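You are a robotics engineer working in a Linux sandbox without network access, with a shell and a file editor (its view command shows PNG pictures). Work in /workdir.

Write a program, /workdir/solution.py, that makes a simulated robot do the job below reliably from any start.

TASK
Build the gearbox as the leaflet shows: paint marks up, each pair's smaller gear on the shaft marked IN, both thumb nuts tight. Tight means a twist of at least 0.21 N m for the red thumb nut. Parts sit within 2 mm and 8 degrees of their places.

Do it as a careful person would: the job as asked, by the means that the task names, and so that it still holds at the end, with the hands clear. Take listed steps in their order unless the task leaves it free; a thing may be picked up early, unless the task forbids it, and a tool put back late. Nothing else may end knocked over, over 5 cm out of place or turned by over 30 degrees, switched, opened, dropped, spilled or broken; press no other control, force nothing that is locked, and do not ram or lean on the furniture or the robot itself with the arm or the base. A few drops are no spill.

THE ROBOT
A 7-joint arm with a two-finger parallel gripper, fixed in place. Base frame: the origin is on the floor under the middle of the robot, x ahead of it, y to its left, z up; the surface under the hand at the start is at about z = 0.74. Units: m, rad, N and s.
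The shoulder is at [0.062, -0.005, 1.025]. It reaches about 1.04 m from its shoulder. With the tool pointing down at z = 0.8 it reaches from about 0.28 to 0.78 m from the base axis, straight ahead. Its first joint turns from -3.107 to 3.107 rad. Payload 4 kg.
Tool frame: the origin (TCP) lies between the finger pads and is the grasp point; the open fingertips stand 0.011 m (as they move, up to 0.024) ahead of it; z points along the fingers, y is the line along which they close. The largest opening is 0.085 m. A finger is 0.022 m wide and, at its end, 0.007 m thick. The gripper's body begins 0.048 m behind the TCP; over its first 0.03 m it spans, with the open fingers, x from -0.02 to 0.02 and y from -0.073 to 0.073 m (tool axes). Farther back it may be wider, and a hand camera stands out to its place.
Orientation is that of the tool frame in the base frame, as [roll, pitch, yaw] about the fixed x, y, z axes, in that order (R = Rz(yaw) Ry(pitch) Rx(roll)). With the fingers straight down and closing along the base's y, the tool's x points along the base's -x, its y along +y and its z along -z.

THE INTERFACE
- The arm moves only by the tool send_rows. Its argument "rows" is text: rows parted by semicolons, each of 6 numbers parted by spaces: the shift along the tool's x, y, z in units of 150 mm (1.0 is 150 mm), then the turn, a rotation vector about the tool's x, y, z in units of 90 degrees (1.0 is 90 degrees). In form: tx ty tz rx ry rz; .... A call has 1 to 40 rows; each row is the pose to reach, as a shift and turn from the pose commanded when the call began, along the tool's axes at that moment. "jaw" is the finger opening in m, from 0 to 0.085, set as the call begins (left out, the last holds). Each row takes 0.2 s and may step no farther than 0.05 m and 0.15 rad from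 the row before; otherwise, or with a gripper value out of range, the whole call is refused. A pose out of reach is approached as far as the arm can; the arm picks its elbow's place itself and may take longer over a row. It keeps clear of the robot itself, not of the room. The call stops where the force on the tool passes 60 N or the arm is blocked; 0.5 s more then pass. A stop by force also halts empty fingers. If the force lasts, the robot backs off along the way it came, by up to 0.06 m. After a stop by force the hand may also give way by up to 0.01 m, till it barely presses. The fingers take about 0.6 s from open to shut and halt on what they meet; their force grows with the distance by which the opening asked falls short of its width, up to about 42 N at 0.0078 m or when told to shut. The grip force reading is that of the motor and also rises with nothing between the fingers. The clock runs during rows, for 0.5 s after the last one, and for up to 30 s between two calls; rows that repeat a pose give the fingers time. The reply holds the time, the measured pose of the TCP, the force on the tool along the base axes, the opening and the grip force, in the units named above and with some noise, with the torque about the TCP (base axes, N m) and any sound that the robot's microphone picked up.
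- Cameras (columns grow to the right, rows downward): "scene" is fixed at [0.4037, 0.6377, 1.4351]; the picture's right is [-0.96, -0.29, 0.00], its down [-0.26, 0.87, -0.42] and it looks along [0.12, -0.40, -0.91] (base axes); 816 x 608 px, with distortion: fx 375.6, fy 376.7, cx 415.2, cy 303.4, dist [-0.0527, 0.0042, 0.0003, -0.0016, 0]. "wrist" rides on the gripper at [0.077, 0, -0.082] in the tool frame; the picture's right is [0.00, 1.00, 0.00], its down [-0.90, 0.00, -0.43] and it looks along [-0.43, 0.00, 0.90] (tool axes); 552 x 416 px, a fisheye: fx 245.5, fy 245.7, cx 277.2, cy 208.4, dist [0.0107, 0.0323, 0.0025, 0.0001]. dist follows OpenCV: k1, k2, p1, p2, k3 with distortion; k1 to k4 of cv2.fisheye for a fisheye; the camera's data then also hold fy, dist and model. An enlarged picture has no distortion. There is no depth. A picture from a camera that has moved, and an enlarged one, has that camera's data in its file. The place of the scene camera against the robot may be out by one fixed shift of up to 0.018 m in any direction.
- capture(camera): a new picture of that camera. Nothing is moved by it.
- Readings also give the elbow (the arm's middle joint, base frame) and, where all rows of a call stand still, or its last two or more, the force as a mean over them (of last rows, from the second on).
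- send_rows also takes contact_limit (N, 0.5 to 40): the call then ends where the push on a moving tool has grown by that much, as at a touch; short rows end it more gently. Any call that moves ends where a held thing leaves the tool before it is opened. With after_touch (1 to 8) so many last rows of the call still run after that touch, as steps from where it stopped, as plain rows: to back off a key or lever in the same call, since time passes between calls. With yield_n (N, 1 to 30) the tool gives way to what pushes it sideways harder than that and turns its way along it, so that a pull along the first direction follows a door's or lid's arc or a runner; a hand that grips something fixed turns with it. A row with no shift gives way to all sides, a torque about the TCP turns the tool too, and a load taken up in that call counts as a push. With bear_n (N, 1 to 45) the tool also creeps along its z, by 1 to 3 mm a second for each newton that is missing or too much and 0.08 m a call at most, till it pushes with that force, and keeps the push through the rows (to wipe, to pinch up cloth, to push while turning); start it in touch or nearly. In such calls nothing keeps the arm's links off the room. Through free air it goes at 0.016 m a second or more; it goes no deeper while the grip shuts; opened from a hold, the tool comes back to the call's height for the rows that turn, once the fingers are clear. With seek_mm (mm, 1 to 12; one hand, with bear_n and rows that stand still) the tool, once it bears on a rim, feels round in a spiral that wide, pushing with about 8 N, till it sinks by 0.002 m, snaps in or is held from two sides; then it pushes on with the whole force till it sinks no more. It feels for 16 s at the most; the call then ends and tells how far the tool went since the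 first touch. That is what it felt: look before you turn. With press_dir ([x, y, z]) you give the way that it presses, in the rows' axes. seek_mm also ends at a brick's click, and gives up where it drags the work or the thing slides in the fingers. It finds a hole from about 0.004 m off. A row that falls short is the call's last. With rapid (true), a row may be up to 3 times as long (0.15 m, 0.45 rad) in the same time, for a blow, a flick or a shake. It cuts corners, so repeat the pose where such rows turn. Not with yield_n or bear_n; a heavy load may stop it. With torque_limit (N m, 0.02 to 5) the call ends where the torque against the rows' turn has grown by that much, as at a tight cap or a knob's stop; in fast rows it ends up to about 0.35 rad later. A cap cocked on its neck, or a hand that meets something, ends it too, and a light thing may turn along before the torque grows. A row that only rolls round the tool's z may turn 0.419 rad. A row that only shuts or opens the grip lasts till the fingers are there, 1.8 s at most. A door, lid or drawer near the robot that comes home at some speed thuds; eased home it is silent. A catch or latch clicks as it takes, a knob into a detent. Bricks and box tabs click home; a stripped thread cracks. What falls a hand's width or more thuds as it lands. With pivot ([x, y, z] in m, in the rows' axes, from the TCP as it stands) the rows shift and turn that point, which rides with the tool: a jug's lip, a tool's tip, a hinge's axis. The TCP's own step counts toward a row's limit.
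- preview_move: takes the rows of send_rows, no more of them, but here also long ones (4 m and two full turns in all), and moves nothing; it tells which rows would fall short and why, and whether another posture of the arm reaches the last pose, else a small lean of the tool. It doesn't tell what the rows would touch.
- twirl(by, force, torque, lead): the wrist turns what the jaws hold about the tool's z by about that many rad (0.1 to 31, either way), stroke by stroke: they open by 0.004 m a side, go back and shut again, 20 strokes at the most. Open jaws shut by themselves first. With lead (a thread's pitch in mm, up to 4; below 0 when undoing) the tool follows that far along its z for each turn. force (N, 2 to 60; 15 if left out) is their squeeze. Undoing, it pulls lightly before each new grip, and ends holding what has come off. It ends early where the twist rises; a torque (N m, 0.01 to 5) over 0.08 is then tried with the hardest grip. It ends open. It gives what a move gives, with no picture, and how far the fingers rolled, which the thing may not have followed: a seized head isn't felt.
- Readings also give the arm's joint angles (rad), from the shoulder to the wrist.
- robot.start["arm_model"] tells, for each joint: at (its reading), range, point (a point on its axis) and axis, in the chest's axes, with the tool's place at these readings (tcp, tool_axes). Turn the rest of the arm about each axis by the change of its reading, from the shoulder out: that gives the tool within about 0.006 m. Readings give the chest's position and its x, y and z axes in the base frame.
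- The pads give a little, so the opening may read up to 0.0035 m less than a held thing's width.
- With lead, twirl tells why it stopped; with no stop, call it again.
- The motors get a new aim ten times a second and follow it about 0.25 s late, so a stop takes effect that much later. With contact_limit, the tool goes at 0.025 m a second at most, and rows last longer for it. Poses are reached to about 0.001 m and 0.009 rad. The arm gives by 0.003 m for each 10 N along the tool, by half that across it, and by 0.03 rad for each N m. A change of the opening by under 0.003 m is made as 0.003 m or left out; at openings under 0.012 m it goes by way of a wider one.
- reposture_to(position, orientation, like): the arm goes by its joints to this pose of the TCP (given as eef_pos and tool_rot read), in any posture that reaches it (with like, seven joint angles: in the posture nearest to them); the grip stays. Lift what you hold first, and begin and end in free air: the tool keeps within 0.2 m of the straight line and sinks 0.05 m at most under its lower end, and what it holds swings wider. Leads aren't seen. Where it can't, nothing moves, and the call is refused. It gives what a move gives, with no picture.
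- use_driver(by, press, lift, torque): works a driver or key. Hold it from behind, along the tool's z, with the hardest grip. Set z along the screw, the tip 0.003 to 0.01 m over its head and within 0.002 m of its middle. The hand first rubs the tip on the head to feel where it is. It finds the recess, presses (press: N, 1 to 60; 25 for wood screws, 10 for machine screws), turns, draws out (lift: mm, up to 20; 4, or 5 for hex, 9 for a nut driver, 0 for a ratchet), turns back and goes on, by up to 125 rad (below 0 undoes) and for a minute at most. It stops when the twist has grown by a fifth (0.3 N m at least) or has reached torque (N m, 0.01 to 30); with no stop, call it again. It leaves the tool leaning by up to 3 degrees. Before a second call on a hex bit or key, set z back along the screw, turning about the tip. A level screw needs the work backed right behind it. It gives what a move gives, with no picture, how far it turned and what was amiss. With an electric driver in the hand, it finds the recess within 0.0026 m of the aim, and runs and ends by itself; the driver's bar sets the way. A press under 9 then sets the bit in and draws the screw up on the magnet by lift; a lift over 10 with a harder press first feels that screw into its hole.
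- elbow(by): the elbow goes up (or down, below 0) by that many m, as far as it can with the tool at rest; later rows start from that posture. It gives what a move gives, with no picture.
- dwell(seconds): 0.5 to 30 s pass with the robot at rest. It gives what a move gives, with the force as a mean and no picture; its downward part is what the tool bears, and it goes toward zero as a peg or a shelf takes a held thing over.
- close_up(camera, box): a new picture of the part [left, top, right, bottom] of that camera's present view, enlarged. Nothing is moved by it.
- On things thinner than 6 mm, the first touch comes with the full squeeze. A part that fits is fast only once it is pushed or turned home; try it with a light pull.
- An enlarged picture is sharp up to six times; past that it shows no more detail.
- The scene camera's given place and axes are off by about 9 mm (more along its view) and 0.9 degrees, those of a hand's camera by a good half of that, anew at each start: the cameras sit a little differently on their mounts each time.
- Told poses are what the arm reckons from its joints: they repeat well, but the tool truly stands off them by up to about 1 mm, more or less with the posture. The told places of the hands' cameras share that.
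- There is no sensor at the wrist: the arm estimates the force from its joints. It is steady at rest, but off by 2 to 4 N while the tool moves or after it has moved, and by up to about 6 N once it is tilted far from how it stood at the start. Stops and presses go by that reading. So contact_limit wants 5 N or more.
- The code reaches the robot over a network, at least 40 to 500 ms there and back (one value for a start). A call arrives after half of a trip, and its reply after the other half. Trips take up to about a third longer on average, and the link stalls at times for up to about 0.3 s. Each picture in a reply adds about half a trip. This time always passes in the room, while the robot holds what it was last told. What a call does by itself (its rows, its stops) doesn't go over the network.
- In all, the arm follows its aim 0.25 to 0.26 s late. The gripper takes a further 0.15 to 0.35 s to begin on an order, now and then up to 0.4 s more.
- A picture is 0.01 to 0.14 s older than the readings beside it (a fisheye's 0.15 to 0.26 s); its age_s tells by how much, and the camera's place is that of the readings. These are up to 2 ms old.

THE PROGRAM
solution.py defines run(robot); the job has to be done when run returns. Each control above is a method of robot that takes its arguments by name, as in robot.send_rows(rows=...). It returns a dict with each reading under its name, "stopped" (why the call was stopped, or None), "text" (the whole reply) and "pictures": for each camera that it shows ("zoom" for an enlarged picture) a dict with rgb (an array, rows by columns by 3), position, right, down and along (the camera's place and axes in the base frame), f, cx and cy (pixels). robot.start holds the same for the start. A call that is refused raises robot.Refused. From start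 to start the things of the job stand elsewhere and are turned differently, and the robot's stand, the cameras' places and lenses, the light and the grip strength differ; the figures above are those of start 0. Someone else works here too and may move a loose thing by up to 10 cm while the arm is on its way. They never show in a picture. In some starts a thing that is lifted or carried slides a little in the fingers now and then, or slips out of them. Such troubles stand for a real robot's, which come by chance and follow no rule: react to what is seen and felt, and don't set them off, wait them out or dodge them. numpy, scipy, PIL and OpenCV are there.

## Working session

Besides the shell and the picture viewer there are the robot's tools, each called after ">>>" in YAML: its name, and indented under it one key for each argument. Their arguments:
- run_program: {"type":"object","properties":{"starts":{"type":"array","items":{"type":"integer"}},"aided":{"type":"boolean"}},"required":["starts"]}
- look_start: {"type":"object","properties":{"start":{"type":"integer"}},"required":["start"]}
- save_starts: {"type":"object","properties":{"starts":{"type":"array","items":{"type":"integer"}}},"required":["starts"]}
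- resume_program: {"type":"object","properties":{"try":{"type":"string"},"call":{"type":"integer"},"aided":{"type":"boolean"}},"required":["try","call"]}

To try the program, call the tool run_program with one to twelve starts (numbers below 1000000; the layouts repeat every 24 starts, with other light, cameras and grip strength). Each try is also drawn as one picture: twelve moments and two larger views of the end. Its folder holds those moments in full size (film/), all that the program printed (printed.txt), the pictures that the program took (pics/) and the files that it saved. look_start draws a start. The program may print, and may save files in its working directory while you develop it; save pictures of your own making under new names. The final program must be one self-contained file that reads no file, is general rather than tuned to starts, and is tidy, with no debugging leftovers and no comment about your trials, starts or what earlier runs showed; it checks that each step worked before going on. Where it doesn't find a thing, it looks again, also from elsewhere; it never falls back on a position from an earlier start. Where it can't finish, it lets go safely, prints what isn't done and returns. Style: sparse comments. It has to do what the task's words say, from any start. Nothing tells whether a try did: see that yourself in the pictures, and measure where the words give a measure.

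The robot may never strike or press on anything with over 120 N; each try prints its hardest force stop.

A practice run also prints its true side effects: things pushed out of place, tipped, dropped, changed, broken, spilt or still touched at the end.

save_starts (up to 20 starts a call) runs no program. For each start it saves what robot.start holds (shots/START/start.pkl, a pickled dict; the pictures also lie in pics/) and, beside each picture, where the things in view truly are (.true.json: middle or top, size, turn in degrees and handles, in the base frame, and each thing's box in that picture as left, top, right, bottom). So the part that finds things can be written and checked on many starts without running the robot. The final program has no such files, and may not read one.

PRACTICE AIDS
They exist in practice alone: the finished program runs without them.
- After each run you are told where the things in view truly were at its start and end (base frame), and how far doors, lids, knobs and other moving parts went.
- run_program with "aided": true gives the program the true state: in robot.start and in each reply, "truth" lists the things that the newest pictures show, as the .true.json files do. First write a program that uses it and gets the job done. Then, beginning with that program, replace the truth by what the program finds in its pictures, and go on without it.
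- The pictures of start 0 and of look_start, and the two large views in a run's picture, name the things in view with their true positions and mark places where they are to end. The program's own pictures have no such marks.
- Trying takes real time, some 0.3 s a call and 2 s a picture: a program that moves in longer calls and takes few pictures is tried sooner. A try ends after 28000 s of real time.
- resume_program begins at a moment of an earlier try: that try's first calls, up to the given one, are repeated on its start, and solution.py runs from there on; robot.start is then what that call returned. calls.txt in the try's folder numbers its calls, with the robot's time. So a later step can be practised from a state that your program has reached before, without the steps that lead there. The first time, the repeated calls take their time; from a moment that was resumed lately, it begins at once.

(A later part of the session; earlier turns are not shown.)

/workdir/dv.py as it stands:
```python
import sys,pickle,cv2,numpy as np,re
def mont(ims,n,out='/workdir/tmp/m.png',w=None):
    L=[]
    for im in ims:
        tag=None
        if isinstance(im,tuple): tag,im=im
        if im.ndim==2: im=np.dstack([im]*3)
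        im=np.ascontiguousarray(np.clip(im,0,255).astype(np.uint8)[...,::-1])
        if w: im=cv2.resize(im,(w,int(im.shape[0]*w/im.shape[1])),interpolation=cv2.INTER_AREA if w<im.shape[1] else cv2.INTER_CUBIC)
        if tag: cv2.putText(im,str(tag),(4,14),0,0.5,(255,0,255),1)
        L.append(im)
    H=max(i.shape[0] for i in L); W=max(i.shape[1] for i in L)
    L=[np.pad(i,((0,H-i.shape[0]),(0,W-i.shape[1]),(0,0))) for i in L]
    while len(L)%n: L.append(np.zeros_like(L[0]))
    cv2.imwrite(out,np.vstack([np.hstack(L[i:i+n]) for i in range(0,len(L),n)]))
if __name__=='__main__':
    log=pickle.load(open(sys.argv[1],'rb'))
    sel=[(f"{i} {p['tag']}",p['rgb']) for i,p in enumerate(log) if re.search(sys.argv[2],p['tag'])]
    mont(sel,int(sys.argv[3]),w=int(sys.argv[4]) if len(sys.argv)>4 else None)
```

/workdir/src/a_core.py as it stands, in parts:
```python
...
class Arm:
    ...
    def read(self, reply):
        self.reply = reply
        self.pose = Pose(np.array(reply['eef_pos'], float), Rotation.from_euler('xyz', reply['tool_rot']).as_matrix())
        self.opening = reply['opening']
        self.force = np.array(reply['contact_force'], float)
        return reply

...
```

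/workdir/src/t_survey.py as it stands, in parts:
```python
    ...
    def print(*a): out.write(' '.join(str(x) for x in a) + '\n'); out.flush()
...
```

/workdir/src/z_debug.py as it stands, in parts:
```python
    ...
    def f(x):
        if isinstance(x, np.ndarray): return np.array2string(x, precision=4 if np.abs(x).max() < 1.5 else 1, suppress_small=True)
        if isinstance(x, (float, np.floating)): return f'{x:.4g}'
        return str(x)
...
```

>>> run_program:
  starts: [78,79,80,81,82,83,84,85,86,87,88,89]
  aided: false

```text
start 78: the program ran to its end; ended at 1356 s after 482 calls; force stops 0; side effects: none; picture: runs/052_start78/film.png
truly, at the start (base frame, m): gearbox end plate middle [0.527, 0.342, 0.806], turned -59.0 degrees; bronze bush middle [0.562, 0.103, 0.748], turned -45.0 degrees; bronze bush middle [0.771, 0.047, 0.748], turned 37.0 degrees; small red marked gear middle [0.156, 0.384, 0.746], turned 135.0 degrees; large red marked gear middle [0.378, 0.637, 0.746], turned -53.0 degrees; small yellow marked gear middle [0.09, 0.46, 0.746], turned -137.0 degrees; large yellow marked gear middle [0.339, 0.439, 0.75], turned -45.0 degrees; small green marked gear middle [0.29, 0.375, 0.75], turned -45.0 degrees; large green marked gear middle [0.143, 0.523, 0.75], turned -77.0 degrees; small blue marked gear middle [0.225, 0.419, 0.75], turned -49.0 degrees; large blue marked gear middle [0.283, 0.589, 0.75], turned 87.0 degrees; white marked gear middle [0.276, 0.502, 0.75], turned -45.0 degrees; white marked gear middle [0.397, 0.497, 0.75], turned -45.0 degrees; black spacer middle [0.605, 0.061, 0.75], turned -45.0 degrees; black spacer middle [0.884, -0.006, 0.746], turned -94.0 degrees; bearing plate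 middle [0.752, 0.215, 0.76], turned -136.0 degrees
truly, at the end (base frame, m): gearbox end plate middle [0.484, 0.399, 0.806], turned -74.0 degrees; large red marked gear middle [0.489, 0.381, 0.779], turned -16.0 degrees; large yellow marked gear middle [0.489, 0.38, 0.791], turned -49.0 degrees; large green marked gear middle [0.489, 0.38, 0.803], turned -80.0 degrees; large blue marked gear middle [0.489, 0.38, 0.815], turned 92.0 degrees; white marked gear middle [0.478, 0.418, 0.827], turned -44.0 degrees; white marked gear middle [0.489, 0.38, 0.827], turned -62.0 degrees; bearing plate middle [0.484, 0.4, 0.852], turned -74.0 degrees; small ball bearing middle [0.489, 0.38, 0.857], turned -74.0 degrees; small ball bearing middle [0.478, 0.419, 0.857], turned 136.0 degrees; red thumb nut middle [0.507, 0.321, 0.865], turned -103.0 degrees; red thumb nut middle [0.461, 0.478, 0.865], turned -101.0 degrees; gearbox leaflet middle [0.685, 0.502, 0.873], turned -45.0 degrees; blue gearbox tray middle [0.682, 0.096, 0.747], turned -45.0 degrees

start 79: the program ran to its end; ended at 1314 s after 539 calls; force stops 0; side effects: none; picture: runs/052_start79/film.png
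truly, at the start (base frame, m): gearbox end plate middle [0.469, 0.29, 0.806], turned -36.0 degrees; bronze bush middle [0.527, 0.067, 0.748], turned -45.0 degrees; bronze bush middle [0.622, 0.056, 0.748], turned 23.0 degrees; small red marked gear middle [0.134, 0.346, 0.746], turned -90.0 degrees; large red marked gear middle [0.341, 0.615, 0.746], turned -167.0 degrees; small yellow marked gear middle [0.081, 0.491, 0.75], turned -47.0 degrees; large yellow marked gear middle [0.304, 0.403, 0.75], turned -45.0 degrees; small green marked gear middle [0.254, 0.34, 0.75], turned -45.0 degrees; large green marked gear middle [0.133, 0.53, 0.75], turned -140.0 degrees; small blue marked gear middle [0.213, 0.381, 0.75], turned -69.0 degrees; large blue marked gear middle [0.298, 0.525, 0.75], turned -45.0 degrees; white marked gear middle [0.24, 0.467, 0.75], turned -45.0 degrees; white marked gear middle [0.362, 0.461, 0.75], turned -45.0 degrees; black spacer middle [0.569, 0.025, 0.75], turned -45.0 degrees; black spacer middle [0.706, -0.004, 0.75], turned -7.0 degrees; bearing plate middle [0.73, 0.152, 0.76], turned -145.0 degrees
truly, at the end (base frame, m): gearbox end plate middle [0.467, 0.287, 0.806], turned -37.0 degrees; large red marked gear middle [0.483, 0.275, 0.779], turned 174.0 degrees; small yellow marked gear middle [0.451, 0.299, 0.791], turned -23.0 degrees; large yellow marked gear middle [0.483, 0.275, 0.791], turned -36.0 degrees; small green marked gear middle [0.451, 0.299, 0.803], turned -51.0 degrees; large green marked gear middle [0.483, 0.275, 0.803], turned 160.0 degrees; small blue marked gear middle [0.451, 0.299, 0.815], turned -69.0 degrees; large blue marked gear middle [0.483, 0.275, 0.815], turned -32.0 degrees; white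 marked gear middle [0.483, 0.275, 0.827], turned -31.0 degrees; white marked gear middle [0.451, 0.299, 0.827], turned -34.0 degrees; bearing plate middle [0.467, 0.287, 0.852], turned -37.0 degrees; small ball bearing middle [0.451, 0.299, 0.857], turned -54.0 degrees; small ball bearing middle [0.483, 0.275, 0.857], turned 54.0 degrees; red thumb nut middle [0.402, 0.337, 0.865], turned -76.0 degrees; red thumb nut middle [0.532, 0.237, 0.865], turned -135.0 degrees; gearbox leaflet middle [0.651, 0.49, 0.873], turned -44.0 degrees

start 80: the program ran to its end; ended at 1099 s after 427 calls; force stops 0; side effects: none; picture: runs/052_start80/film.png
truly, at the start (base frame, m): gearbox end plate middle [0.519, 0.325, 0.806], turned -51.0 degrees; bronze bush middle [0.562, 0.103, 0.748], turned -45.0 degrees; bronze bush middle [0.673, 0.139, 0.748], turned 61.0 degrees; small red marked gear middle [0.214, 0.331, 0.746], turned -158.0 degrees; large red marked gear middle [0.27, 0.624, 0.75], turned -45.0 degrees; small yellow marked gear middle [0.128, 0.609, 0.746], turned 24.0 degrees; large yellow marked gear middle [0.339, 0.439, 0.75], turned -45.0 degrees; small green marked gear middle [0.29, 0.375, 0.75], turned -45.0 degrees; large green marked gear middle [0.243, 0.424, 0.75], turned -35.0 degrees; small blue marked gear middle [0.162, 0.517, 0.75], turned -124.0 degrees; large blue marked gear middle [0.334, 0.56, 0.75], turned -45.0 degrees; white marked gear middle [0.066, 0.486, 0.746], turned -179.0 degrees; white marked gear middle [0.424, 0.502, 0.75], turned -30.0 degrees; black spacer middle [0.604, 0.06, 0.75], turned -45.0 degrees; black spacer middle [0.599, 0.121, 0.75], turned -88.0 degrees; bearing plate middle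 [0.773, 0.177, 0.76], turned 56.0 degrees
truly, at the end (base frame, m): gearbox end plate middle [0.518, 0.325, 0.806], turned -51.0 degrees; large red marked gear middle [0.531, 0.31, 0.779], turned -6.0 degrees; large yellow marked gear middle [0.531, 0.31, 0.791], turned -50.0 degrees; large green marked gear middle [0.531, 0.31, 0.803], turned -29.0 degrees; large blue marked gear middle [0.531, 0.31, 0.815], turned -17.0 degrees; bearing plate middle [0.518, 0.325, 0.852], turned 129.0 degrees; small ball bearing middle [0.506, 0.341, 0.857], turned -57.0 degrees; small ball bearing middle [0.531, 0.31, 0.857], turned 137.0 degrees; red thumb nut middle [0.57, 0.262, 0.865], turned -81.0 degrees; red thumb nut middle [0.467, 0.389, 0.865], turned 139.0 degrees; blue gearbox tray middle [0.682, 0.096, 0.747], turned -45.0 degrees; gearbox leaflet middle [0.688, 0.53, 0.873], turned -42.0 degrees

start 81: the program ran to its end; ended at 1177 s after 474 calls; force stops 0; side effects: none; picture: runs/052_start81/film.png
truly, at the start (base frame, m): gearbox end plate middle [0.628, 0.245, 0.806], turned -47.0 degrees; bronze bush middle [0.668, -0.003, 0.748], turned -45.0 degrees; bronze bush middle [0.752, -0.012, 0.748], turned 69.0 degrees; small red marked gear middle [0.263, 0.288, 0.746], turned 35.0 degrees; large red marked gear middle [0.382, 0.501, 0.75], turned 112.0 degrees; small yellow marked gear middle [0.163, 0.431, 0.746], turned -146.0 degrees; large yellow marked gear middle [0.445, 0.333, 0.75], turned -45.0 degrees; small green marked gear middle [0.396, 0.269, 0.75], turned -45.0 degrees; large green marked gear middle [0.318, 0.46, 0.75], turned -45.0 degrees; small blue marked gear middle [0.21, 0.343, 0.746], turned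 -31.0 degrees; large blue marked gear middle [0.455, 0.592, 0.746], turned -134.0 degrees; white marked gear middle [0.316, 0.237, 0.746], turned 53.0 degrees; white marked gear middle [0.53, 0.379, 0.75], turned 88.0 degrees; black spacer middle [0.711, -0.046, 0.75], turned -45.0 degrees; black spacer middle [0.952, -0.129, 0.746], turned 161.0 degrees; bearing plate middle [0.841, 0.043, 0.758], turned -45.0 degrees
truly, at the end (base frame, m): gearbox end plate middle [0.627, 0.244, 0.806], turned -48.0 degrees; large red marked gear middle [0.641, 0.229, 0.779], turned 88.0 degrees; large yellow marked gear middle [0.641, 0.229, 0.791], turned -52.0 degrees; large green marked gear middle [0.641, 0.229, 0.803], turned -29.0 degrees; large blue marked gear middle [0.641, 0.229, 0.815], turned -108.0 degrees; bearing plate middle [0.628, 0.244, 0.852], turned -48.0 degrees; small ball bearing middle [0.614, 0.258, 0.857], turned -56.0 degrees; small ball bearing middle [0.641, 0.229, 0.857], turned -180.0 degrees; red thumb nut middle [0.572, 0.305, 0.865], turned -80.0 degrees; red thumb nut middle [0.682, 0.183, 0.865], turned -98.0 degrees; gearbox leaflet middle [0.735, 0.469, 0.873], turned -46.0 degrees; blue gearbox tray middle [0.788, -0.01, 0.747], turned -45.0 degrees

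start 82: the program ran to its end; ended at 777 s after 465 calls; force stops 0; side effects: gb white0 on the floor; picture: runs/052_start82/film.png
truly, at the start (base frame, m): gearbox end plate middle [0.476, 0.358, 0.806], turned -38.0 degrees; bronze bush middle [0.527, 0.138, 0.748], turned -45.0 degrees; bronze bush middle [0.573, 0.184, 0.748], turned -45.0 degrees; small red marked gear middle [0.1, 0.439, 0.746], turned 37.0 degrees; large red marked gear middle [0.33, 0.715, 0.746], turned 61.0 degrees; small yellow marked gear middle [0.018, 0.562, 0.746], turned 47.0 degrees; large yellow marked gear middle [0.304, 0.474, 0.75], turned -45.0 degrees; small green marked gear middle [0.255, 0.41, 0.75], turned -45.0 degrees; large green marked gear middle [0.119, 0.583, 0.75], turned 156.0 degrees; small blue marked gear middle [0.18, 0.463, 0.75], turned 82.0 degrees; large blue marked gear middle [0.267, 0.612, 0.75], turned -82.0 degrees; white marked gear middle [0.046, 0.5, 0.746], turned -80.0 degrees; white marked gear middle [0.362, 0.532, 0.75], turned -45.0 degrees; black spacer middle [0.569, 0.095, 0.75], turned -45.0 degrees; black spacer middle [0.695, 0.063, 0.75], turned -175.0 degrees; bearing plate middle [0.7, 0.184, 0.758], turned -45.0 degrees
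truly, at the end (base frame, m): gearbox end plate middle [0.476, 0.358, 0.806], turned -38.0 degrees; bronze bush middle [0.46, 0.369, 0.768], turned -35.0 degrees; small red marked gear middle [0.461, 0.37, 0.779], turned -65.0 degrees; large red marked gear middle [0.492, 0.346, 0.779], turned -43.0 degrees; small yellow marked gear middle [0.461, 0.37, 0.791], turned 42.0 degrees; large yellow marked gear middle [0.492, 0.345, 0.791], turned -50.0 degrees; small green marked gear middle [0.461, 0.369, 0.803], turned -38.0 degrees; large green marked gear middle [0.492, 0.345, 0.803], turned 164.0 degrees; small blue marked gear middle [0.46, 0.37, 0.815], turned -20.0 degrees; large blue marked gear middle [0.492, 0.346, 0.815], turned -72.0 degrees; white marked gear middle [0.461, 0.37, 0.827], turned -27.0 degrees; black spacer middle [0.569, 0.095, 0.75], turned -45.0 degrees; black spacer middle [0.695, 0.063, 0.75], turned -175.0 degrees; bearing plate middle [0.35, 0.242, 0.746], turned -37.0 degrees; small ball bearing middle [0.612, 0.053, 0.75], turned -45.0 degrees; small ball bearing middle [0.628, 0.148, 0.75], turned 164.0 degrees
Not done: no white gear was found

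start 83: the program ran to its end; ended at 1135 s after 411 calls; force stops 0; side effects: none; picture: runs/052_start83/film.png
truly, at the start (base frame, m): gearbox end plate middle [0.551, 0.302, 0.806], turned -48.0 degrees; bronze bush middle [0.597, 0.067, 0.748], turned -45.0 degrees; bronze bush middle [0.672, 0.142, 0.748], turned 150.0 degrees; small red marked gear middle [0.2, 0.43, 0.75], turned -50.0 degrees; large red marked gear middle [0.432, 0.579, 0.746], turned -111.0 degrees; small yellow marked gear middle [0.244, 0.516, 0.75], turned -31.0 degrees; large yellow marked gear middle [0.373, 0.406, 0.75], turned -48.0 degrees; small green marked gear middle [0.32, 0.345, 0.75], turned -48.0 degrees; large green marked gear middle [0.113, 0.444, 0.746], turned 92.0 degrees; small blue marked gear middle [0.168, 0.512, 0.75], turned 106.0 degrees; large blue marked gear middle [0.373, 0.527, 0.75], turned -48.0 degrees; white marked gear middle [0.298, 0.463, 0.75], turned 45.0 degrees; white marked gear middle [0.434, 0.46, 0.75], turned -48.0 degrees; black spacer middle [0.64, 0.025, 0.75], turned -45.0 degrees; black spacer middle [0.779, 0.047, 0.75], turned 43.0 degrees; bearing plate middle [0.803, 0.183, 0.758], turned -127.0 degrees
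truly, at the end (base frame, m): gearbox end plate middle [0.551, 0.302, 0.806], turned -48.0 degrees; small red marked gear middle [0.537, 0.317, 0.779], turned -145.0 degrees; large red marked gear middle [0.564, 0.287, 0.779], turned 159.0 degrees; small yellow marked gear middle [0.537, 0.317, 0.791], turned -131.0 degrees; large yellow marked gear middle [0.564, 0.287, 0.791], turned -56.0 degrees; small green marked gear middle [0.537, 0.317, 0.803], turned -48.0 degrees; large green marked gear middle [0.564, 0.287, 0.803], turned -25.0 degrees; small blue marked gear middle [0.537, 0.317, 0.815], turned 105.0 degrees; large blue marked gear middle [0.564, 0.288, 0.815], turned -45.0 degrees; white marked gear middle [0.564, 0.287, 0.827], turned 45.0 degrees; white marked gear middle [0.538, 0.317, 0.827], turned -37.0 degrees; bearing plate middle [0.55, 0.302, 0.852], turned -48.0 degrees; small ball bearing middle [0.564, 0.287, 0.857], turned -58.0 degrees; small ball bearing middle [0.537, 0.316, 0.857], turned -20.0 degrees; red thumb nut middle [0.606, 0.241, 0.865], turned -81.0 degrees; red thumb nut middle [0.495, 0.363, 0.865], turned -33.0 degrees

start 84: the program ran to its end; ended at 1149 s after 444 calls; force stops 0; side effects: none; picture: runs/052_start84/film.png
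truly, at the start (base frame, m): gearbox end plate middle [0.652, 0.324, 0.806], turned -57.0 degrees; bronze bush middle [0.688, 0.084, 0.748], turned -45.0 degrees; bronze bush middle [0.734, 0.131, 0.748], turned -45.0 degrees; small red marked gear middle [0.217, 0.481, 0.746], turned -171.0 degrees; large red marked gear middle [0.412, 0.624, 0.75], turned -45.0 degrees; small yellow marked gear middle [0.273, 0.612, 0.746], turned 104.0 degrees; large yellow marked gear middle [0.481, 0.438, 0.75], turned -45.0 degrees; small green marked gear middle [0.431, 0.375, 0.75], turned -45.0 degrees; large green marked gear middle [0.332, 0.362, 0.746], turned -92.0 degrees; small blue marked gear middle [0.325, 0.506, 0.75], turned 140.0 degrees; large blue marked gear middle [0.475, 0.56, 0.75], turned -45.0 degrees; white marked gear middle [0.373, 0.552, 0.75], turned -127.0 degrees; white marked gear middle [0.519, 0.516, 0.75], turned -45.0 degrees; black spacer middle [0.731, 0.042, 0.75], turned -45.0 degrees; black spacer middle [0.764, 0.109, 0.75], turned 60.0 degrees; bearing plate middle [0.893, 0.153, 0.759], turned -136.0 degrees
truly, at the end (base frame, m): gearbox end plate middle [0.652, 0.324, 0.806], turned -57.0 degrees; large red marked gear middle [0.663, 0.307, 0.779], turned -89.0 degrees; large yellow marked gear middle [0.662, 0.307, 0.791], turned -30.0 degrees; large green marked gear middle [0.663, 0.307, 0.803], turned -24.0 degrees; large blue marked gear middle [0.663, 0.307, 0.815], turned -27.0 degrees; bearing plate middle [0.652, 0.323, 0.852], turned 123.0 degrees; small ball bearing middle [0.641, 0.34, 0.857], turned -57.0 degrees; small ball bearing middle [0.662, 0.307, 0.857], turned 168.0 degrees; red thumb nut middle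 [0.696, 0.255, 0.865], turned -86.0 degrees; red thumb nut middle [0.607, 0.393, 0.865], turned -86.0 degrees; blue gearbox tray middle [0.808, 0.078, 0.747], turned -45.0 degrees; gearbox leaflet middle [0.855, 0.502, 0.873], turned -41.0 degrees

start 85: the program ran to its end; ended at 1081 s after 390 calls; force stops 0; side effects: none; picture: runs/052_start85/film.png
truly, at the start (base frame, m): gearbox end plate middle [0.546, 0.289, 0.806], turned -47.0 degrees; bronze bush middle [0.597, 0.067, 0.748], turned -45.0 degrees; bronze bush middle [0.678, 0.118, 0.748], turned 76.0 degrees; small red marked gear middle [0.136, 0.543, 0.746], turned 157.0 degrees; large red marked gear middle [0.381, 0.644, 0.746], turned -34.0 degrees; small yellow marked gear middle [0.158, 0.47, 0.75], turned 155.0 degrees; large yellow marked gear middle [0.375, 0.403, 0.75], turned -45.0 degrees; small green marked gear middle [0.325, 0.34, 0.75], turned -45.0 degrees; large green marked gear middle [0.234, 0.312, 0.746], turned 141.0 degrees; small blue marked gear middle [0.252, 0.413, 0.75], turned 159.0 degrees; large blue marked gear middle [0.31, 0.572, 0.75], turned -161.0 degrees; white marked gear middle [0.158, 0.38, 0.746], turned -67.0 degrees; white marked gear middle [0.433, 0.461, 0.75], turned -45.0 degrees; black spacer middle [0.64, 0.025, 0.75], turned -45.0 degrees; black spacer middle [0.781, -0.033, 0.75], turned -114.0 degrees; bearing plate middle [0.771, 0.113, 0.758], turned -45.0 degrees
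truly, at the end (base frame, m): gearbox end plate middle [0.546, 0.289, 0.806], turned -48.0 degrees; small red marked gear middle [0.532, 0.304, 0.779], turned 155.0 degrees; large red marked gear middle [0.559, 0.274, 0.779], turned 18.0 degrees; small yellow marked gear middle [0.533, 0.303, 0.791], turned 59.0 degrees; large yellow marked gear middle [0.559, 0.274, 0.791], turned -51.0 degrees; small green marked gear middle [0.533, 0.303, 0.803], turned -46.0 degrees; large green marked gear middle [0.559, 0.274, 0.803], turned 70.0 degrees; small blue marked gear middle [0.532, 0.304, 0.815], turned 172.0 degrees; large blue marked gear middle [0.559, 0.274, 0.815], turned -160.0 degrees; white marked gear middle [0.559, 0.274, 0.827], turned 164.0 degrees; white marked gear middle [0.532, 0.303, 0.827], turned -38.0 degrees; bearing plate middle [0.546, 0.289, 0.852], turned -48.0 degrees; small ball bearing middle [0.559, 0.274, 0.857], turned -57.0 degrees; small ball bearing middle [0.532, 0.303, 0.857], turned 4.0 degrees; red thumb nut middle [0.601, 0.228, 0.865], turned -81.0 degrees; red thumb nut middle [0.49, 0.349, 0.865], turned -42.0 degrees

start 86: the program ran to its end; ended at 1851 s after 753 calls; force stops 0; side effects: none; picture: runs/052_start86/film.png
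truly, at the start (base frame, m): gearbox end plate middle [0.578, 0.263, 0.806], turned -41.0 degrees; bronze bush middle [0.633, 0.032, 0.748], turned -45.0 degrees; bronze bush middle [0.858, 0.021, 0.748], turned -87.0 degrees; small red marked gear middle [0.201, 0.341, 0.746], turned -119.0 degrees; large red marked gear middle [0.451, 0.598, 0.746], turned 92.0 degrees; small yellow marked gear middle [0.36, 0.421, 0.75], turned -107.0 degrees; large yellow marked gear middle [0.41, 0.368, 0.75], turned -45.0 degrees; small green marked gear middle [0.361, 0.304, 0.75], turned -45.0 degrees; large green marked gear middle [0.284, 0.461, 0.75], turned 48.0 degrees; small blue marked gear middle [0.265, 0.282, 0.746], turned 172.0 degrees; large blue marked gear middle [0.404, 0.489, 0.75], turned -45.0 degrees; white marked gear middle [0.189, 0.526, 0.746], turned -38.0 degrees; white marked gear middle [0.444, 0.43, 0.75], turned -24.0 degrees; black spacer middle [0.675, -0.01, 0.75], turned -45.0 degrees; black spacer middle [0.671, 0.049, 0.75], turned 28.0 degrees; bearing plate middle [0.855, 0.108, 0.76], turned -100.0 degrees
truly, at the end (base frame, m): gearbox end plate middle [0.559, 0.242, 0.806], turned -56.0 degrees; small red marked gear middle [0.548, 0.258, 0.779], turned -139.0 degrees; large red marked gear middle [0.57, 0.225, 0.779], turned -25.0 degrees; small yellow marked gear middle [0.548, 0.258, 0.791], turned -105.0 degrees; large yellow marked gear middle [0.571, 0.225, 0.791], turned -57.0 degrees; small green marked gear middle [0.548, 0.258, 0.803], turned -54.0 degrees; large green marked gear middle [0.571, 0.225, 0.803], turned 48.0 degrees; small blue marked gear middle [0.548, 0.258, 0.815], turned 46.0 degrees; large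 blue marked gear middle [0.571, 0.226, 0.815], turned -56.0 degrees; white marked gear middle [0.571, 0.226, 0.827], turned -54.0 degrees; white marked gear middle [0.548, 0.258, 0.827], turned -33.0 degrees; bearing plate middle [0.56, 0.242, 0.852], turned -56.0 degrees; small ball bearing middle [0.571, 0.226, 0.857], turned -72.0 degrees; small ball bearing middle [0.548, 0.258, 0.857], turned 79.0 degrees; red thumb nut middle [0.513, 0.31, 0.865], turned -92.0 degrees; red thumb nut middle [0.606, 0.174, 0.865], turned -61.0 degrees

start 87: the program ran to its end; ended at 1124 s after 407 calls; force stops 0; side effects: none; picture: runs/052_start87/film.png
truly, at the start (base frame, m): gearbox end plate middle [0.621, 0.367, 0.806], turned -52.0 degrees; bronze bush middle [0.667, 0.115, 0.748], turned -41.0 degrees; bronze bush middle [0.734, 0.196, 0.748], turned -25.0 degrees; small red marked gear middle [0.285, 0.588, 0.75], turned -141.0 degrees; large red marked gear middle [0.376, 0.659, 0.75], turned -45.0 degrees; small yellow marked gear middle [0.256, 0.424, 0.746], turned 18.0 degrees; large yellow marked gear middle [0.445, 0.474, 0.75], turned -45.0 degrees; small green marked gear middle [0.396, 0.41, 0.75], turned -45.0 degrees; large green marked gear middle [0.187, 0.592, 0.746], turned 31.0 degrees; small blue marked gear middle [0.203, 0.503, 0.746], turned 142.0 degrees; large blue marked gear middle [0.423, 0.603, 0.75], turned 134.0 degrees; white marked gear middle [0.3, 0.485, 0.75], turned 42.0 degrees; white marked gear middle [0.532, 0.535, 0.75], turned -142.0 degrees; black spacer middle [0.712, 0.075, 0.75], turned -41.0 degrees; black spacer middle [0.888, 0.117, 0.75], turned 45.0 degrees; bearing plate middle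 [0.857, 0.216, 0.76], turned -37.0 degrees
truly, at the end (base frame, m): gearbox end plate middle [0.621, 0.367, 0.806], turned -52.0 degrees; large red marked gear middle [0.633, 0.351, 0.779], turned -11.0 degrees; large yellow marked gear middle [0.633, 0.351, 0.791], turned -52.0 degrees; large green marked gear middle [0.633, 0.352, 0.803], turned 21.0 degrees; large blue marked gear middle [0.633, 0.352, 0.815], turned 129.0 degrees; bearing plate middle [0.621, 0.367, 0.852], turned -52.0 degrees; small ball bearing middle [0.609, 0.382, 0.857], turned -54.0 degrees; small ball bearing middle [0.633, 0.351, 0.857], turned -82.0 degrees; red thumb nut middle [0.671, 0.302, 0.865], turned -101.0 degrees; red thumb nut middle [0.57, 0.431, 0.865], turned 12.0 degrees; blue gearbox tray middle [0.787, 0.115, 0.747], turned -41.0 degrees; gearbox leaflet middle [0.729, 0.616, 0.873], turned -45.0 degrees

start 88: the program ran to its end; ended at 1097 s after 419 calls; force stops 0; side effects: none; picture: runs/052_start88/film.png
truly, at the start (base frame, m): gearbox end plate middle [0.562, 0.376, 0.806], turned -56.0 degrees; bronze bush middle [0.597, 0.138, 0.748], turned -45.0 degrees; bronze bush middle [0.667, 0.217, 0.748], turned 49.0 degrees; small red marked gear middle [0.3, 0.468, 0.75], turned -24.0 degrees; large red marked gear middle [0.305, 0.659, 0.75], turned -45.0 degrees; small yellow marked gear middle [0.142, 0.62, 0.746], turned -69.0 degrees; large yellow marked gear middle [0.375, 0.474, 0.75], turned -45.0 degrees; small green marked gear middle [0.325, 0.41, 0.75], turned -45.0 degrees; large green marked gear middle [0.247, 0.601, 0.75], turned -45.0 degrees; small blue marked gear middle [0.238, 0.527, 0.75], turned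 -132.0 degrees; large blue marked gear middle [0.361, 0.714, 0.746], turned 33.0 degrees; white marked gear middle [0.091, 0.528, 0.746], turned 75.0 degrees; white marked gear middle [0.413, 0.535, 0.75], turned -160.0 degrees; black spacer middle [0.64, 0.096, 0.75], turned -45.0 degrees; black spacer middle [0.704, 0.126, 0.75], turned 39.0 degrees; bearing plate middle [0.771, 0.184, 0.758], turned -45.0 degrees
truly, at the end (base frame, m): gearbox end plate middle [0.562, 0.375, 0.806], turned -57.0 degrees; small red marked gear middle [0.551, 0.391, 0.779], turned -14.0 degrees; large red marked gear middle [0.573, 0.358, 0.779], turned -12.0 degrees; small yellow marked gear middle [0.551, 0.392, 0.791], turned -86.0 degrees; large yellow marked gear middle [0.573, 0.358, 0.791], turned -36.0 degrees; small green marked gear middle [0.551, 0.392, 0.803], turned -24.0 degrees; large green marked gear middle [0.573, 0.358, 0.803], turned -30.0 degrees; small blue marked gear middle [0.551, 0.391, 0.815], turned -127.0 degrees; large blue marked gear middle [0.573, 0.358, 0.815], turned 86.0 degrees; white marked gear middle [0.573, 0.358, 0.827], turned -48.0 degrees; white marked gear middle [0.551, 0.391, 0.827], turned -158.0 degrees; bearing plate middle [0.562, 0.375, 0.852], turned -57.0 degrees; small ball bearing middle [0.573, 0.358, 0.857], turned -60.0 degrees; small ball bearing middle [0.551, 0.392, 0.857], turned -57.0 degrees; red thumb nut middle [0.517, 0.443, 0.865], turned -85.0 degrees; red thumb nut middle [0.607, 0.306, 0.865], turned 72.0 degrees

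start 89: the program ran to its end; ended at 1073 s after 408 calls; force stops 0; side effects: none; picture: runs/052_start89/film.png
truly, at the start (base frame, m): gearbox end plate middle [0.556, 0.371, 0.806], turned -43.0 degrees; bronze bush middle [0.598, 0.138, 0.748], turned -45.0 degrees; bronze bush middle [0.81, 0.007, 0.744], turned -150.0 degrees; small red marked gear middle [0.177, 0.52, 0.75], turned 4.0 degrees; large red marked gear middle [0.333, 0.648, 0.75], turned 117.0 degrees; small yellow marked gear middle [0.201, 0.421, 0.746], turned -95.0 degrees; large yellow marked gear middle [0.375, 0.474, 0.75], turned -45.0 degrees; small green marked gear middle [0.325, 0.41, 0.75], turned -45.0 degrees; large green marked gear middle [0.261, 0.593, 0.75], turned -42.0 degrees; small blue marked gear middle [0.105, 0.58, 0.746], turned -148.0 degrees; large blue marked gear middle [0.418, 0.699, 0.746], turned -37.0 degrees; white marked gear middle [0.311, 0.538, 0.75], turned -45.0 degrees; white marked gear middle [0.457, 0.512, 0.75], turned 126.0 degrees; black spacer middle [0.64, 0.096, 0.75], turned -45.0 degrees; black spacer middle [0.78, 0.108, 0.75], turned 47.0 degrees; bearing plate middle [0.838, 0.232, 0.757], turned -122.0 degrees
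truly, at the end (base frame, m): gearbox end plate middle [0.556, 0.371, 0.806], turned -43.0 degrees; small red marked gear middle [0.542, 0.384, 0.779], turned -96.0 degrees; large red marked gear middle [0.571, 0.357, 0.779], turned 11.0 degrees; small yellow marked gear middle [0.542, 0.384, 0.791], turned -167.0 degrees; large yellow marked gear middle [0.571, 0.357, 0.791], turned -44.0 degrees; small green marked gear middle [0.542, 0.384, 0.803], turned -37.0 degrees; large green marked gear middle [0.571, 0.357, 0.803], turned -38.0 degrees; large blue marked gear middle [0.571, 0.357, 0.815], turned -141.0 degrees; white marked gear middle [0.542, 0.384, 0.827], turned -47.0 degrees; white marked gear middle [0.571, 0.357, 0.827], turned 132.0 degrees; bearing plate middle [0.556, 0.371, 0.852], turned -43.0 degrees; small ball bearing middle [0.571, 0.357, 0.857], turned -49.0 degrees; small ball bearing middle [0.542, 0.384, 0.857], turned 101.0 degrees; red thumb nut middle [0.496, 0.426, 0.865], turned -76.0 degrees; red thumb nut middle [0.616, 0.315, 0.865], turned 91.0 degrees; gearbox leaflet middle [0.725, 0.561, 0.873], turned -46.0 degrees
```

```bash
cd /workdir; cmp solution.py tmp/sol_052_final.py && echo same; ls runs/052_start82 runs/052_start82/film; wc -l runs/052_start82/calls.txt; cut -c1-200 runs/052_start82/calls.txt | sed -n 1,12p; cat pc.py
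```

```text
same
runs/052_start82:
calls.txt
film
film.png
pics
printed.txt
solution.py

runs/052_start82/film:
00_0s.png
01_40s.png
02_66s.png
03_103s.png
04_132s.png
05_194s.png
06_246s.png
07_342s.png
08_427s.png
09_591s.png
10_693s.png
11_777s.png
451 runs/052_start82/calls.txt
1 5.0 s send_rows
2 6.9 s reposture_to
3 9.1 s send_rows
4 9.1 s close_up
5 13.6 s send_rows
6 13.6 s close_up
7 16.9 s send_rows
8 16.9 s close_up
9 20.5 s send_rows
10 20.6 s close_up
11 22.9 s send_rows
12 22.9 s close_up
# pc.py run ncols width call call ... : pictures by call number
import sys,cv2,glob
from dv import mont
def pics(d):
    fs=sorted(glob.glob(f'/workdir/runs/{d}/pics/*.png'),key=lambda f:int(f.split('/')[-1].split('_')[0]))
    calls=[int(l.split()[0]) for l in open(f'/workdir/runs/{d}/calls.txt') if l.split()[-1] in('close_up','capture')]
    import re
    last=int(open(f'/workdir/runs/{d}/calls.txt').read().strip().split('\n')[-1].split()[0])
    import os
    off=last-int(re.findall(r'^\[(\d+)\]',open(f'/workdir/runs/{d}/out.txt').read(),re.M)[-1]) if os.path.exists(f'/workdir/runs/{d}/out.txt') else 0
    off=off if off>12 else 0
    return {c-off:f for c,f in zip(calls[::-1],fs[::-1]) if c>off}
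if __name__=='__main__':
    ims=[]
    for a in sys.argv[3:]:
        if 'start' in a: P=pics(a); continue
        if '-' in a: lo,hi=map(int,a.split('-')); cs=[c for c in sorted(P) if lo<=c<=hi]
        else: cs=[max(c for c in P if c<=int(a))]
        ims+=[(c,cv2.imread(P[c])[...,::-1]) for c in cs]
    mont(ims,int(sys.argv[1]),w=int(sys.argv[2]))
```

View /workdir/runs/052_start82/film.png

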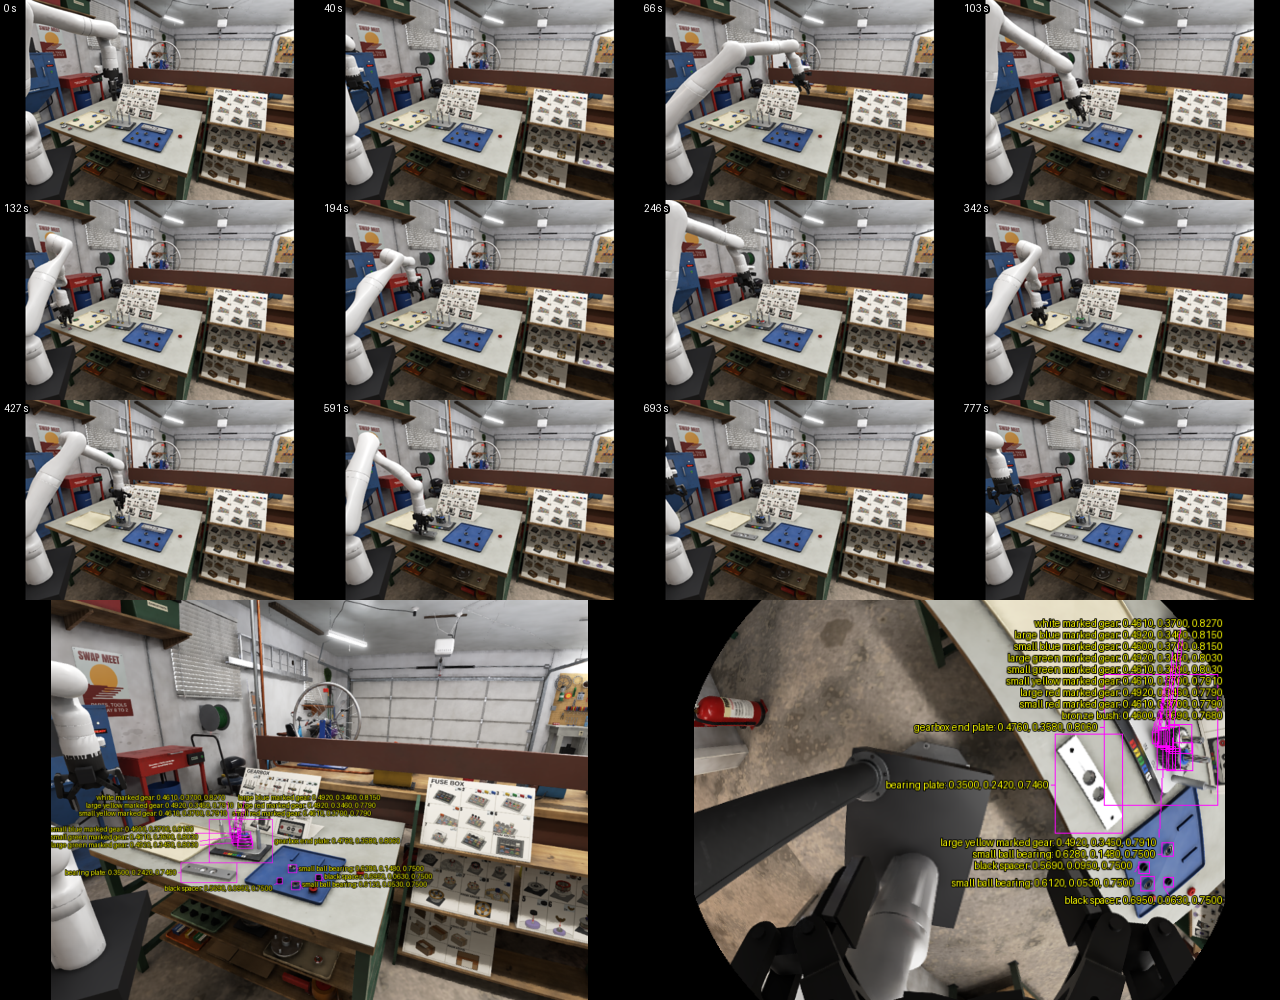

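```bash
cd /workdir && awk '$2>395 && $2<530' runs/052_start82/calls.txt | cut -c1-120
```

```text
228 395.6 s send_rows
229 399.0 s send_rows
230 402.0 s send_rows
231 402.1 s close_up
232 403.4 s send_rows
233 408.6 s send_rows
234 408.7 s close_up
235 411.5 s send_rows
236 411.5 s close_up
237 415.1 s send_rows
238 415.2 s close_up
239 418.6 s send_rows
240 418.7 s close_up
241 419.5 s send_rows
242 421.1 s send_rows
243 422.9 s send_rows
244 427.4 s send_rows
245 428.4 s send_rows
246 429.6 s send_rows
247 431.8 s send_rows
248 431.8 s close_up
249 435.3 s send_rows
250 435.3 s close_up
251 439.5 s send_rows
252 439.6 s close_up
253 442.2 s send_rows
254 442.2 s close_up
255 442.3 s close_up
256 443.7 s send_rows
257 443.8 s close_up
258 446.2 s send_rows
259 446.3 s close_up
260 449.3 s send_rows
261 449.4 s close_up
262 452.3 s send_rows
263 452.3 s close_up
264 455.2 s send_rows
265 455.3 s close_up
266 457.8 s send_rows
267 457.9 s close_up
268 461.8 s send_rows
269 461.8 s close_up
270 466.5 s send_rows
271 466.6 s close_up
272 470.7 s send_rows
273 470.8 s close_up
274 473.5 s send_rows
275 473.5 s close_up
276 476.1 s send_rows
277 476.1 s close_up
278 481.9 s send_rows
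279 481.9 s close_up
280 484.7 s send_rows
281 484.7 s close_up
282 487.5 s send_rows
283 487.5 s close_up
284 490.8 s send_rows
285 490.9 s close_up
286 493.7 s send_rows
287 493.7 s close_up
288 495.7 s send_rows
289 495.8 s close_up
290 502.9 s send_rows
291 502.9 s close_up
292 506.0 s send_rows
293 506.1 s close_up
294 512.0 s send_rows
295 512.8 s send_rows
296 514.6 s send_rows
297 515.5 s send_rows
298 516.3 s elbow
299 517.3 s send_rows
300 517.4 s close_up
301 518.8 s send_rows
302 519.6 s send_rows
303 520.5 s elbow
304 521.5 s send_rows
305 522.2 s send_rows
306 523.0 s send_rows
307 523.9 s elbow
308 524.9 s send_rows
309 525.0 s close_up
310 526.4 s send_rows
311 527.2 s send_rows
312 528.1 s elbow
313 529.1 s send_rows
314 529.9 s send_rows
```

```bash
cd /workdir && python3 pc.py 4 330 052_start82 234-270
```

```text
(no output)
```

View /workdir/tmp/m.png

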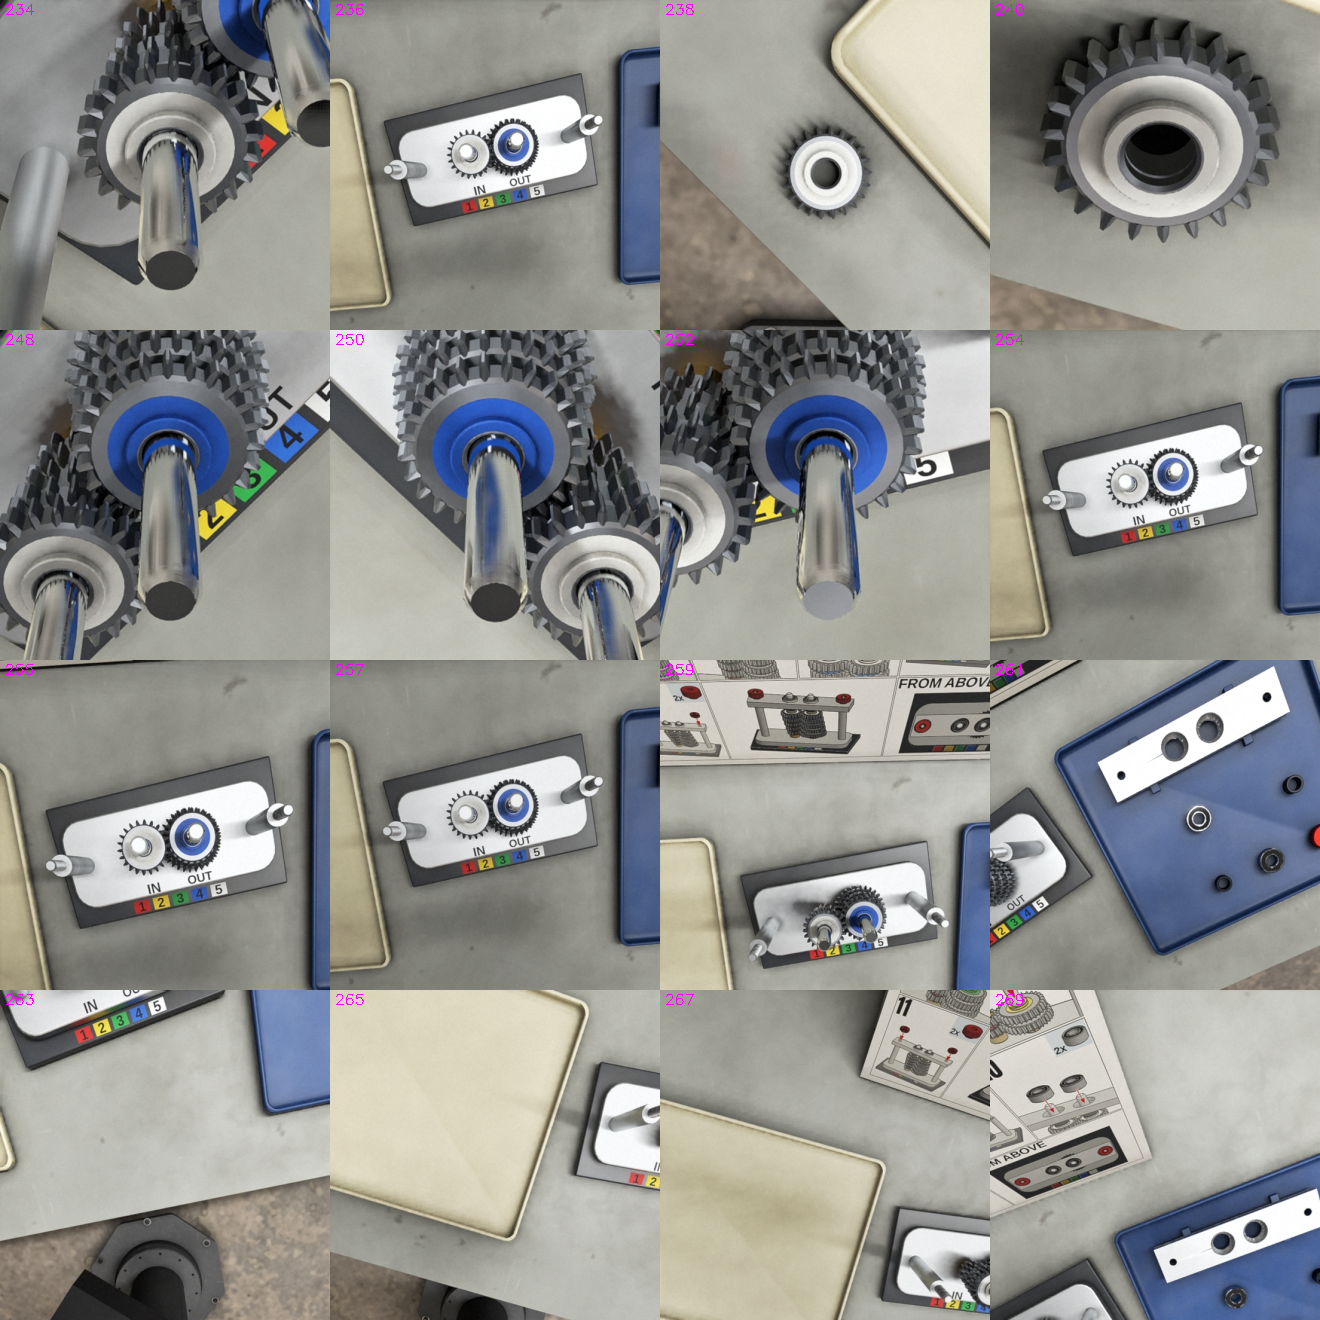

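```bash
cd /workdir && cat > solution.py <<'E'
def run(robot):
    print(robot.start['text'][:1500])
    print(robot.dwell(seconds=3)['text'][:800])
E
python3 - <<'E'
import cv2,glob,numpy as np
from dv import mont
ims=[]
for s in (78,79,80,81,83,84,85,86,87,88,89):
    fs=sorted(glob.glob(f'/workdir/runs/052_start{s}/pics/*.png'),key=lambda f:int(f.split('/')[-1].split('_')[0]))
    print(s,len(fs),open(f'/workdir/runs/052_start{s}/printed.txt').read().strip()[:80], sorted(glob.glob(f'/workdir/runs/052_start{s}/film/*'))[-1], cv2.imread(sorted(glob.glob(f'/workdir/runs/052_start{s}/film/*'))[-1]).shape)
    print('   twirls',[l.split()[0] for l in open(f'/workdir/runs/052_start{s}/calls.txt') if 'twirl' in l], open(f'/workdir/runs/052_start{s}/calls.txt').read().strip().split('\n')[-1])
E
cat src/t_x.py | head -60; cat src/z_debug.py
```

```text
78 166  /workdir/runs/052_start78/film/11_1356s.png (400, 640, 3)
   twirls ['409', '415', '421', '427', '460', '466', '472', '478'] 482 1355.7 s send_rows
79 177  /workdir/runs/052_start79/film/11_1314s.png (400, 640, 3)
   twirls ['457', '463', '469', '475', '517', '523', '529', '535'] 539 1313.8 s send_rows
80 143  /workdir/runs/052_start80/film/11_1099s.png (400, 640, 3)
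   twirls ['358', '364', '370', '376', '382', '405', '411', '417', '423'] 427 1099.2 s send_rows
81 158  /workdir/runs/052_start81/film/11_1177s.png (400, 640, 3)
   twirls ['369', '375', '381', '387', '452', '458', '464', '470'] 474 1176.7 s send_rows
83 137  /workdir/runs/052_start83/film/11_1135s.png (400, 640, 3)
   twirls ['342', '348', '354', '360', '366', '389', '395', '401', '407'] 411 1134.5 s send_rows
84 149  /workdir/runs/052_start84/film/11_1149s.png (400, 640, 3)
   twirls ['368', '374', '380', '386', '422', '428', '434', '440'] 444 1149.4 s send_rows
85 129  /workdir/runs/052_start85/film/11_1081s.png (400, 640, 3)
   twirls ['329', '335', '341', '347', '368', '374', '380', '386'] 390 1080.5 s send_rows
86 277  /workdir/runs/052_start86/film/11_1851s.png (400, 640, 3)
   twirls ['443', '449', '455', '461', '731', '737', '743', '749'] 753 1850.8 s send_rows
87 136  /workdir/runs/052_start87/film/11_1124s.png (400, 640, 3)
   twirls ['334', '340', '346', '354', '383', '389', '395', '403'] 407 1124.1 s send_rows
88 142  /workdir/runs/052_start88/film/11_1097s.png (400, 640, 3)
   twirls ['343', '349', '355', '361', '397', '403', '409', '415'] 419 1097.2 s send_rows
89 136  /workdir/runs/052_start89/film/11_1073s.png (400, 640, 3)
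   twirls ['347', '353', '359', '365', '386', '392', '398', '404'] 408 1073.1 s send_rows


def _jrun(self):
    self.arm.unfold()
    if not (self.calibrate() or self.calibrate()):
        raise Trouble('the end plate could not be measured')
    self.surveyed = [(p, self.scan(p)) for p in [self.box([0, -0.2, 0])]]
    first = self.box.p[0] < 0.55
    self.built = 0.0565 if first else 0.0685
    self.watch()
    kind = PAIRS[3][0 if first else 1]
    self.recover(kind, self.rod(-SHAFT_X, 0.15))
    self.stack(kind, -SHAFT_X if first else SHAFT_X, 0.0685, 0.002 if first else 0.01)
    trace('DONE')
Job.run = _jrun


_out = open('out.txt', 'w')
_count = [0]
def trace(*a):
    def f(x):
        if isinstance(x, np.ndarray): return np.array2string(x, precision=4 if np.abs(x).max() < 1.5 else 1, suppress_small=True)
        if isinstance(x, (float, np.floating)): return f'{x:.4g}'
        return str(x)
    if a: _out.write(f'[{_count[0]}] ' + ' '.join(f(x) for x in a) + '\n'); _out.flush()
class _Proxy:
    def __init__(self, robot):
        self._r = robot
        self.start = robot.start
        if 'wrist' not in robot.start.get('pictures', {}) or 'eef_pos' not in robot.start:
            self.start = dict(robot.dwell(seconds=0.5)); self.start['pictures'] = robot.capture(camera='wrist')['pictures']; _count[0] += 2
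    def __getattr__(self, n):
        v = getattr(self._r, n)
        if n in ('start', 'Refused'): return v
        def call(**k):
            r = v(**k); _count[0] += 1
            if r.get('stopped') and not k.get('contact_limit'): trace('STOP', n, r['stopped'])
            q = r.get('joint angles')
            if q and (r['elbow'][2] < 0.95 or abs(q[2]) > 1.3 or abs(q[6]) > 3.0): trace('POSTURE', q, r['elbow'][2])
            t = r.get('text', '')
            for line in t.split('\n'):
                if 'sound' in line.lower() or 'heard' in line.lower(): trace('SOUND', line)
            return r
        return call
_run = run
def run(robot):
    _run(_Proxy(robot))
    trace('END')
```

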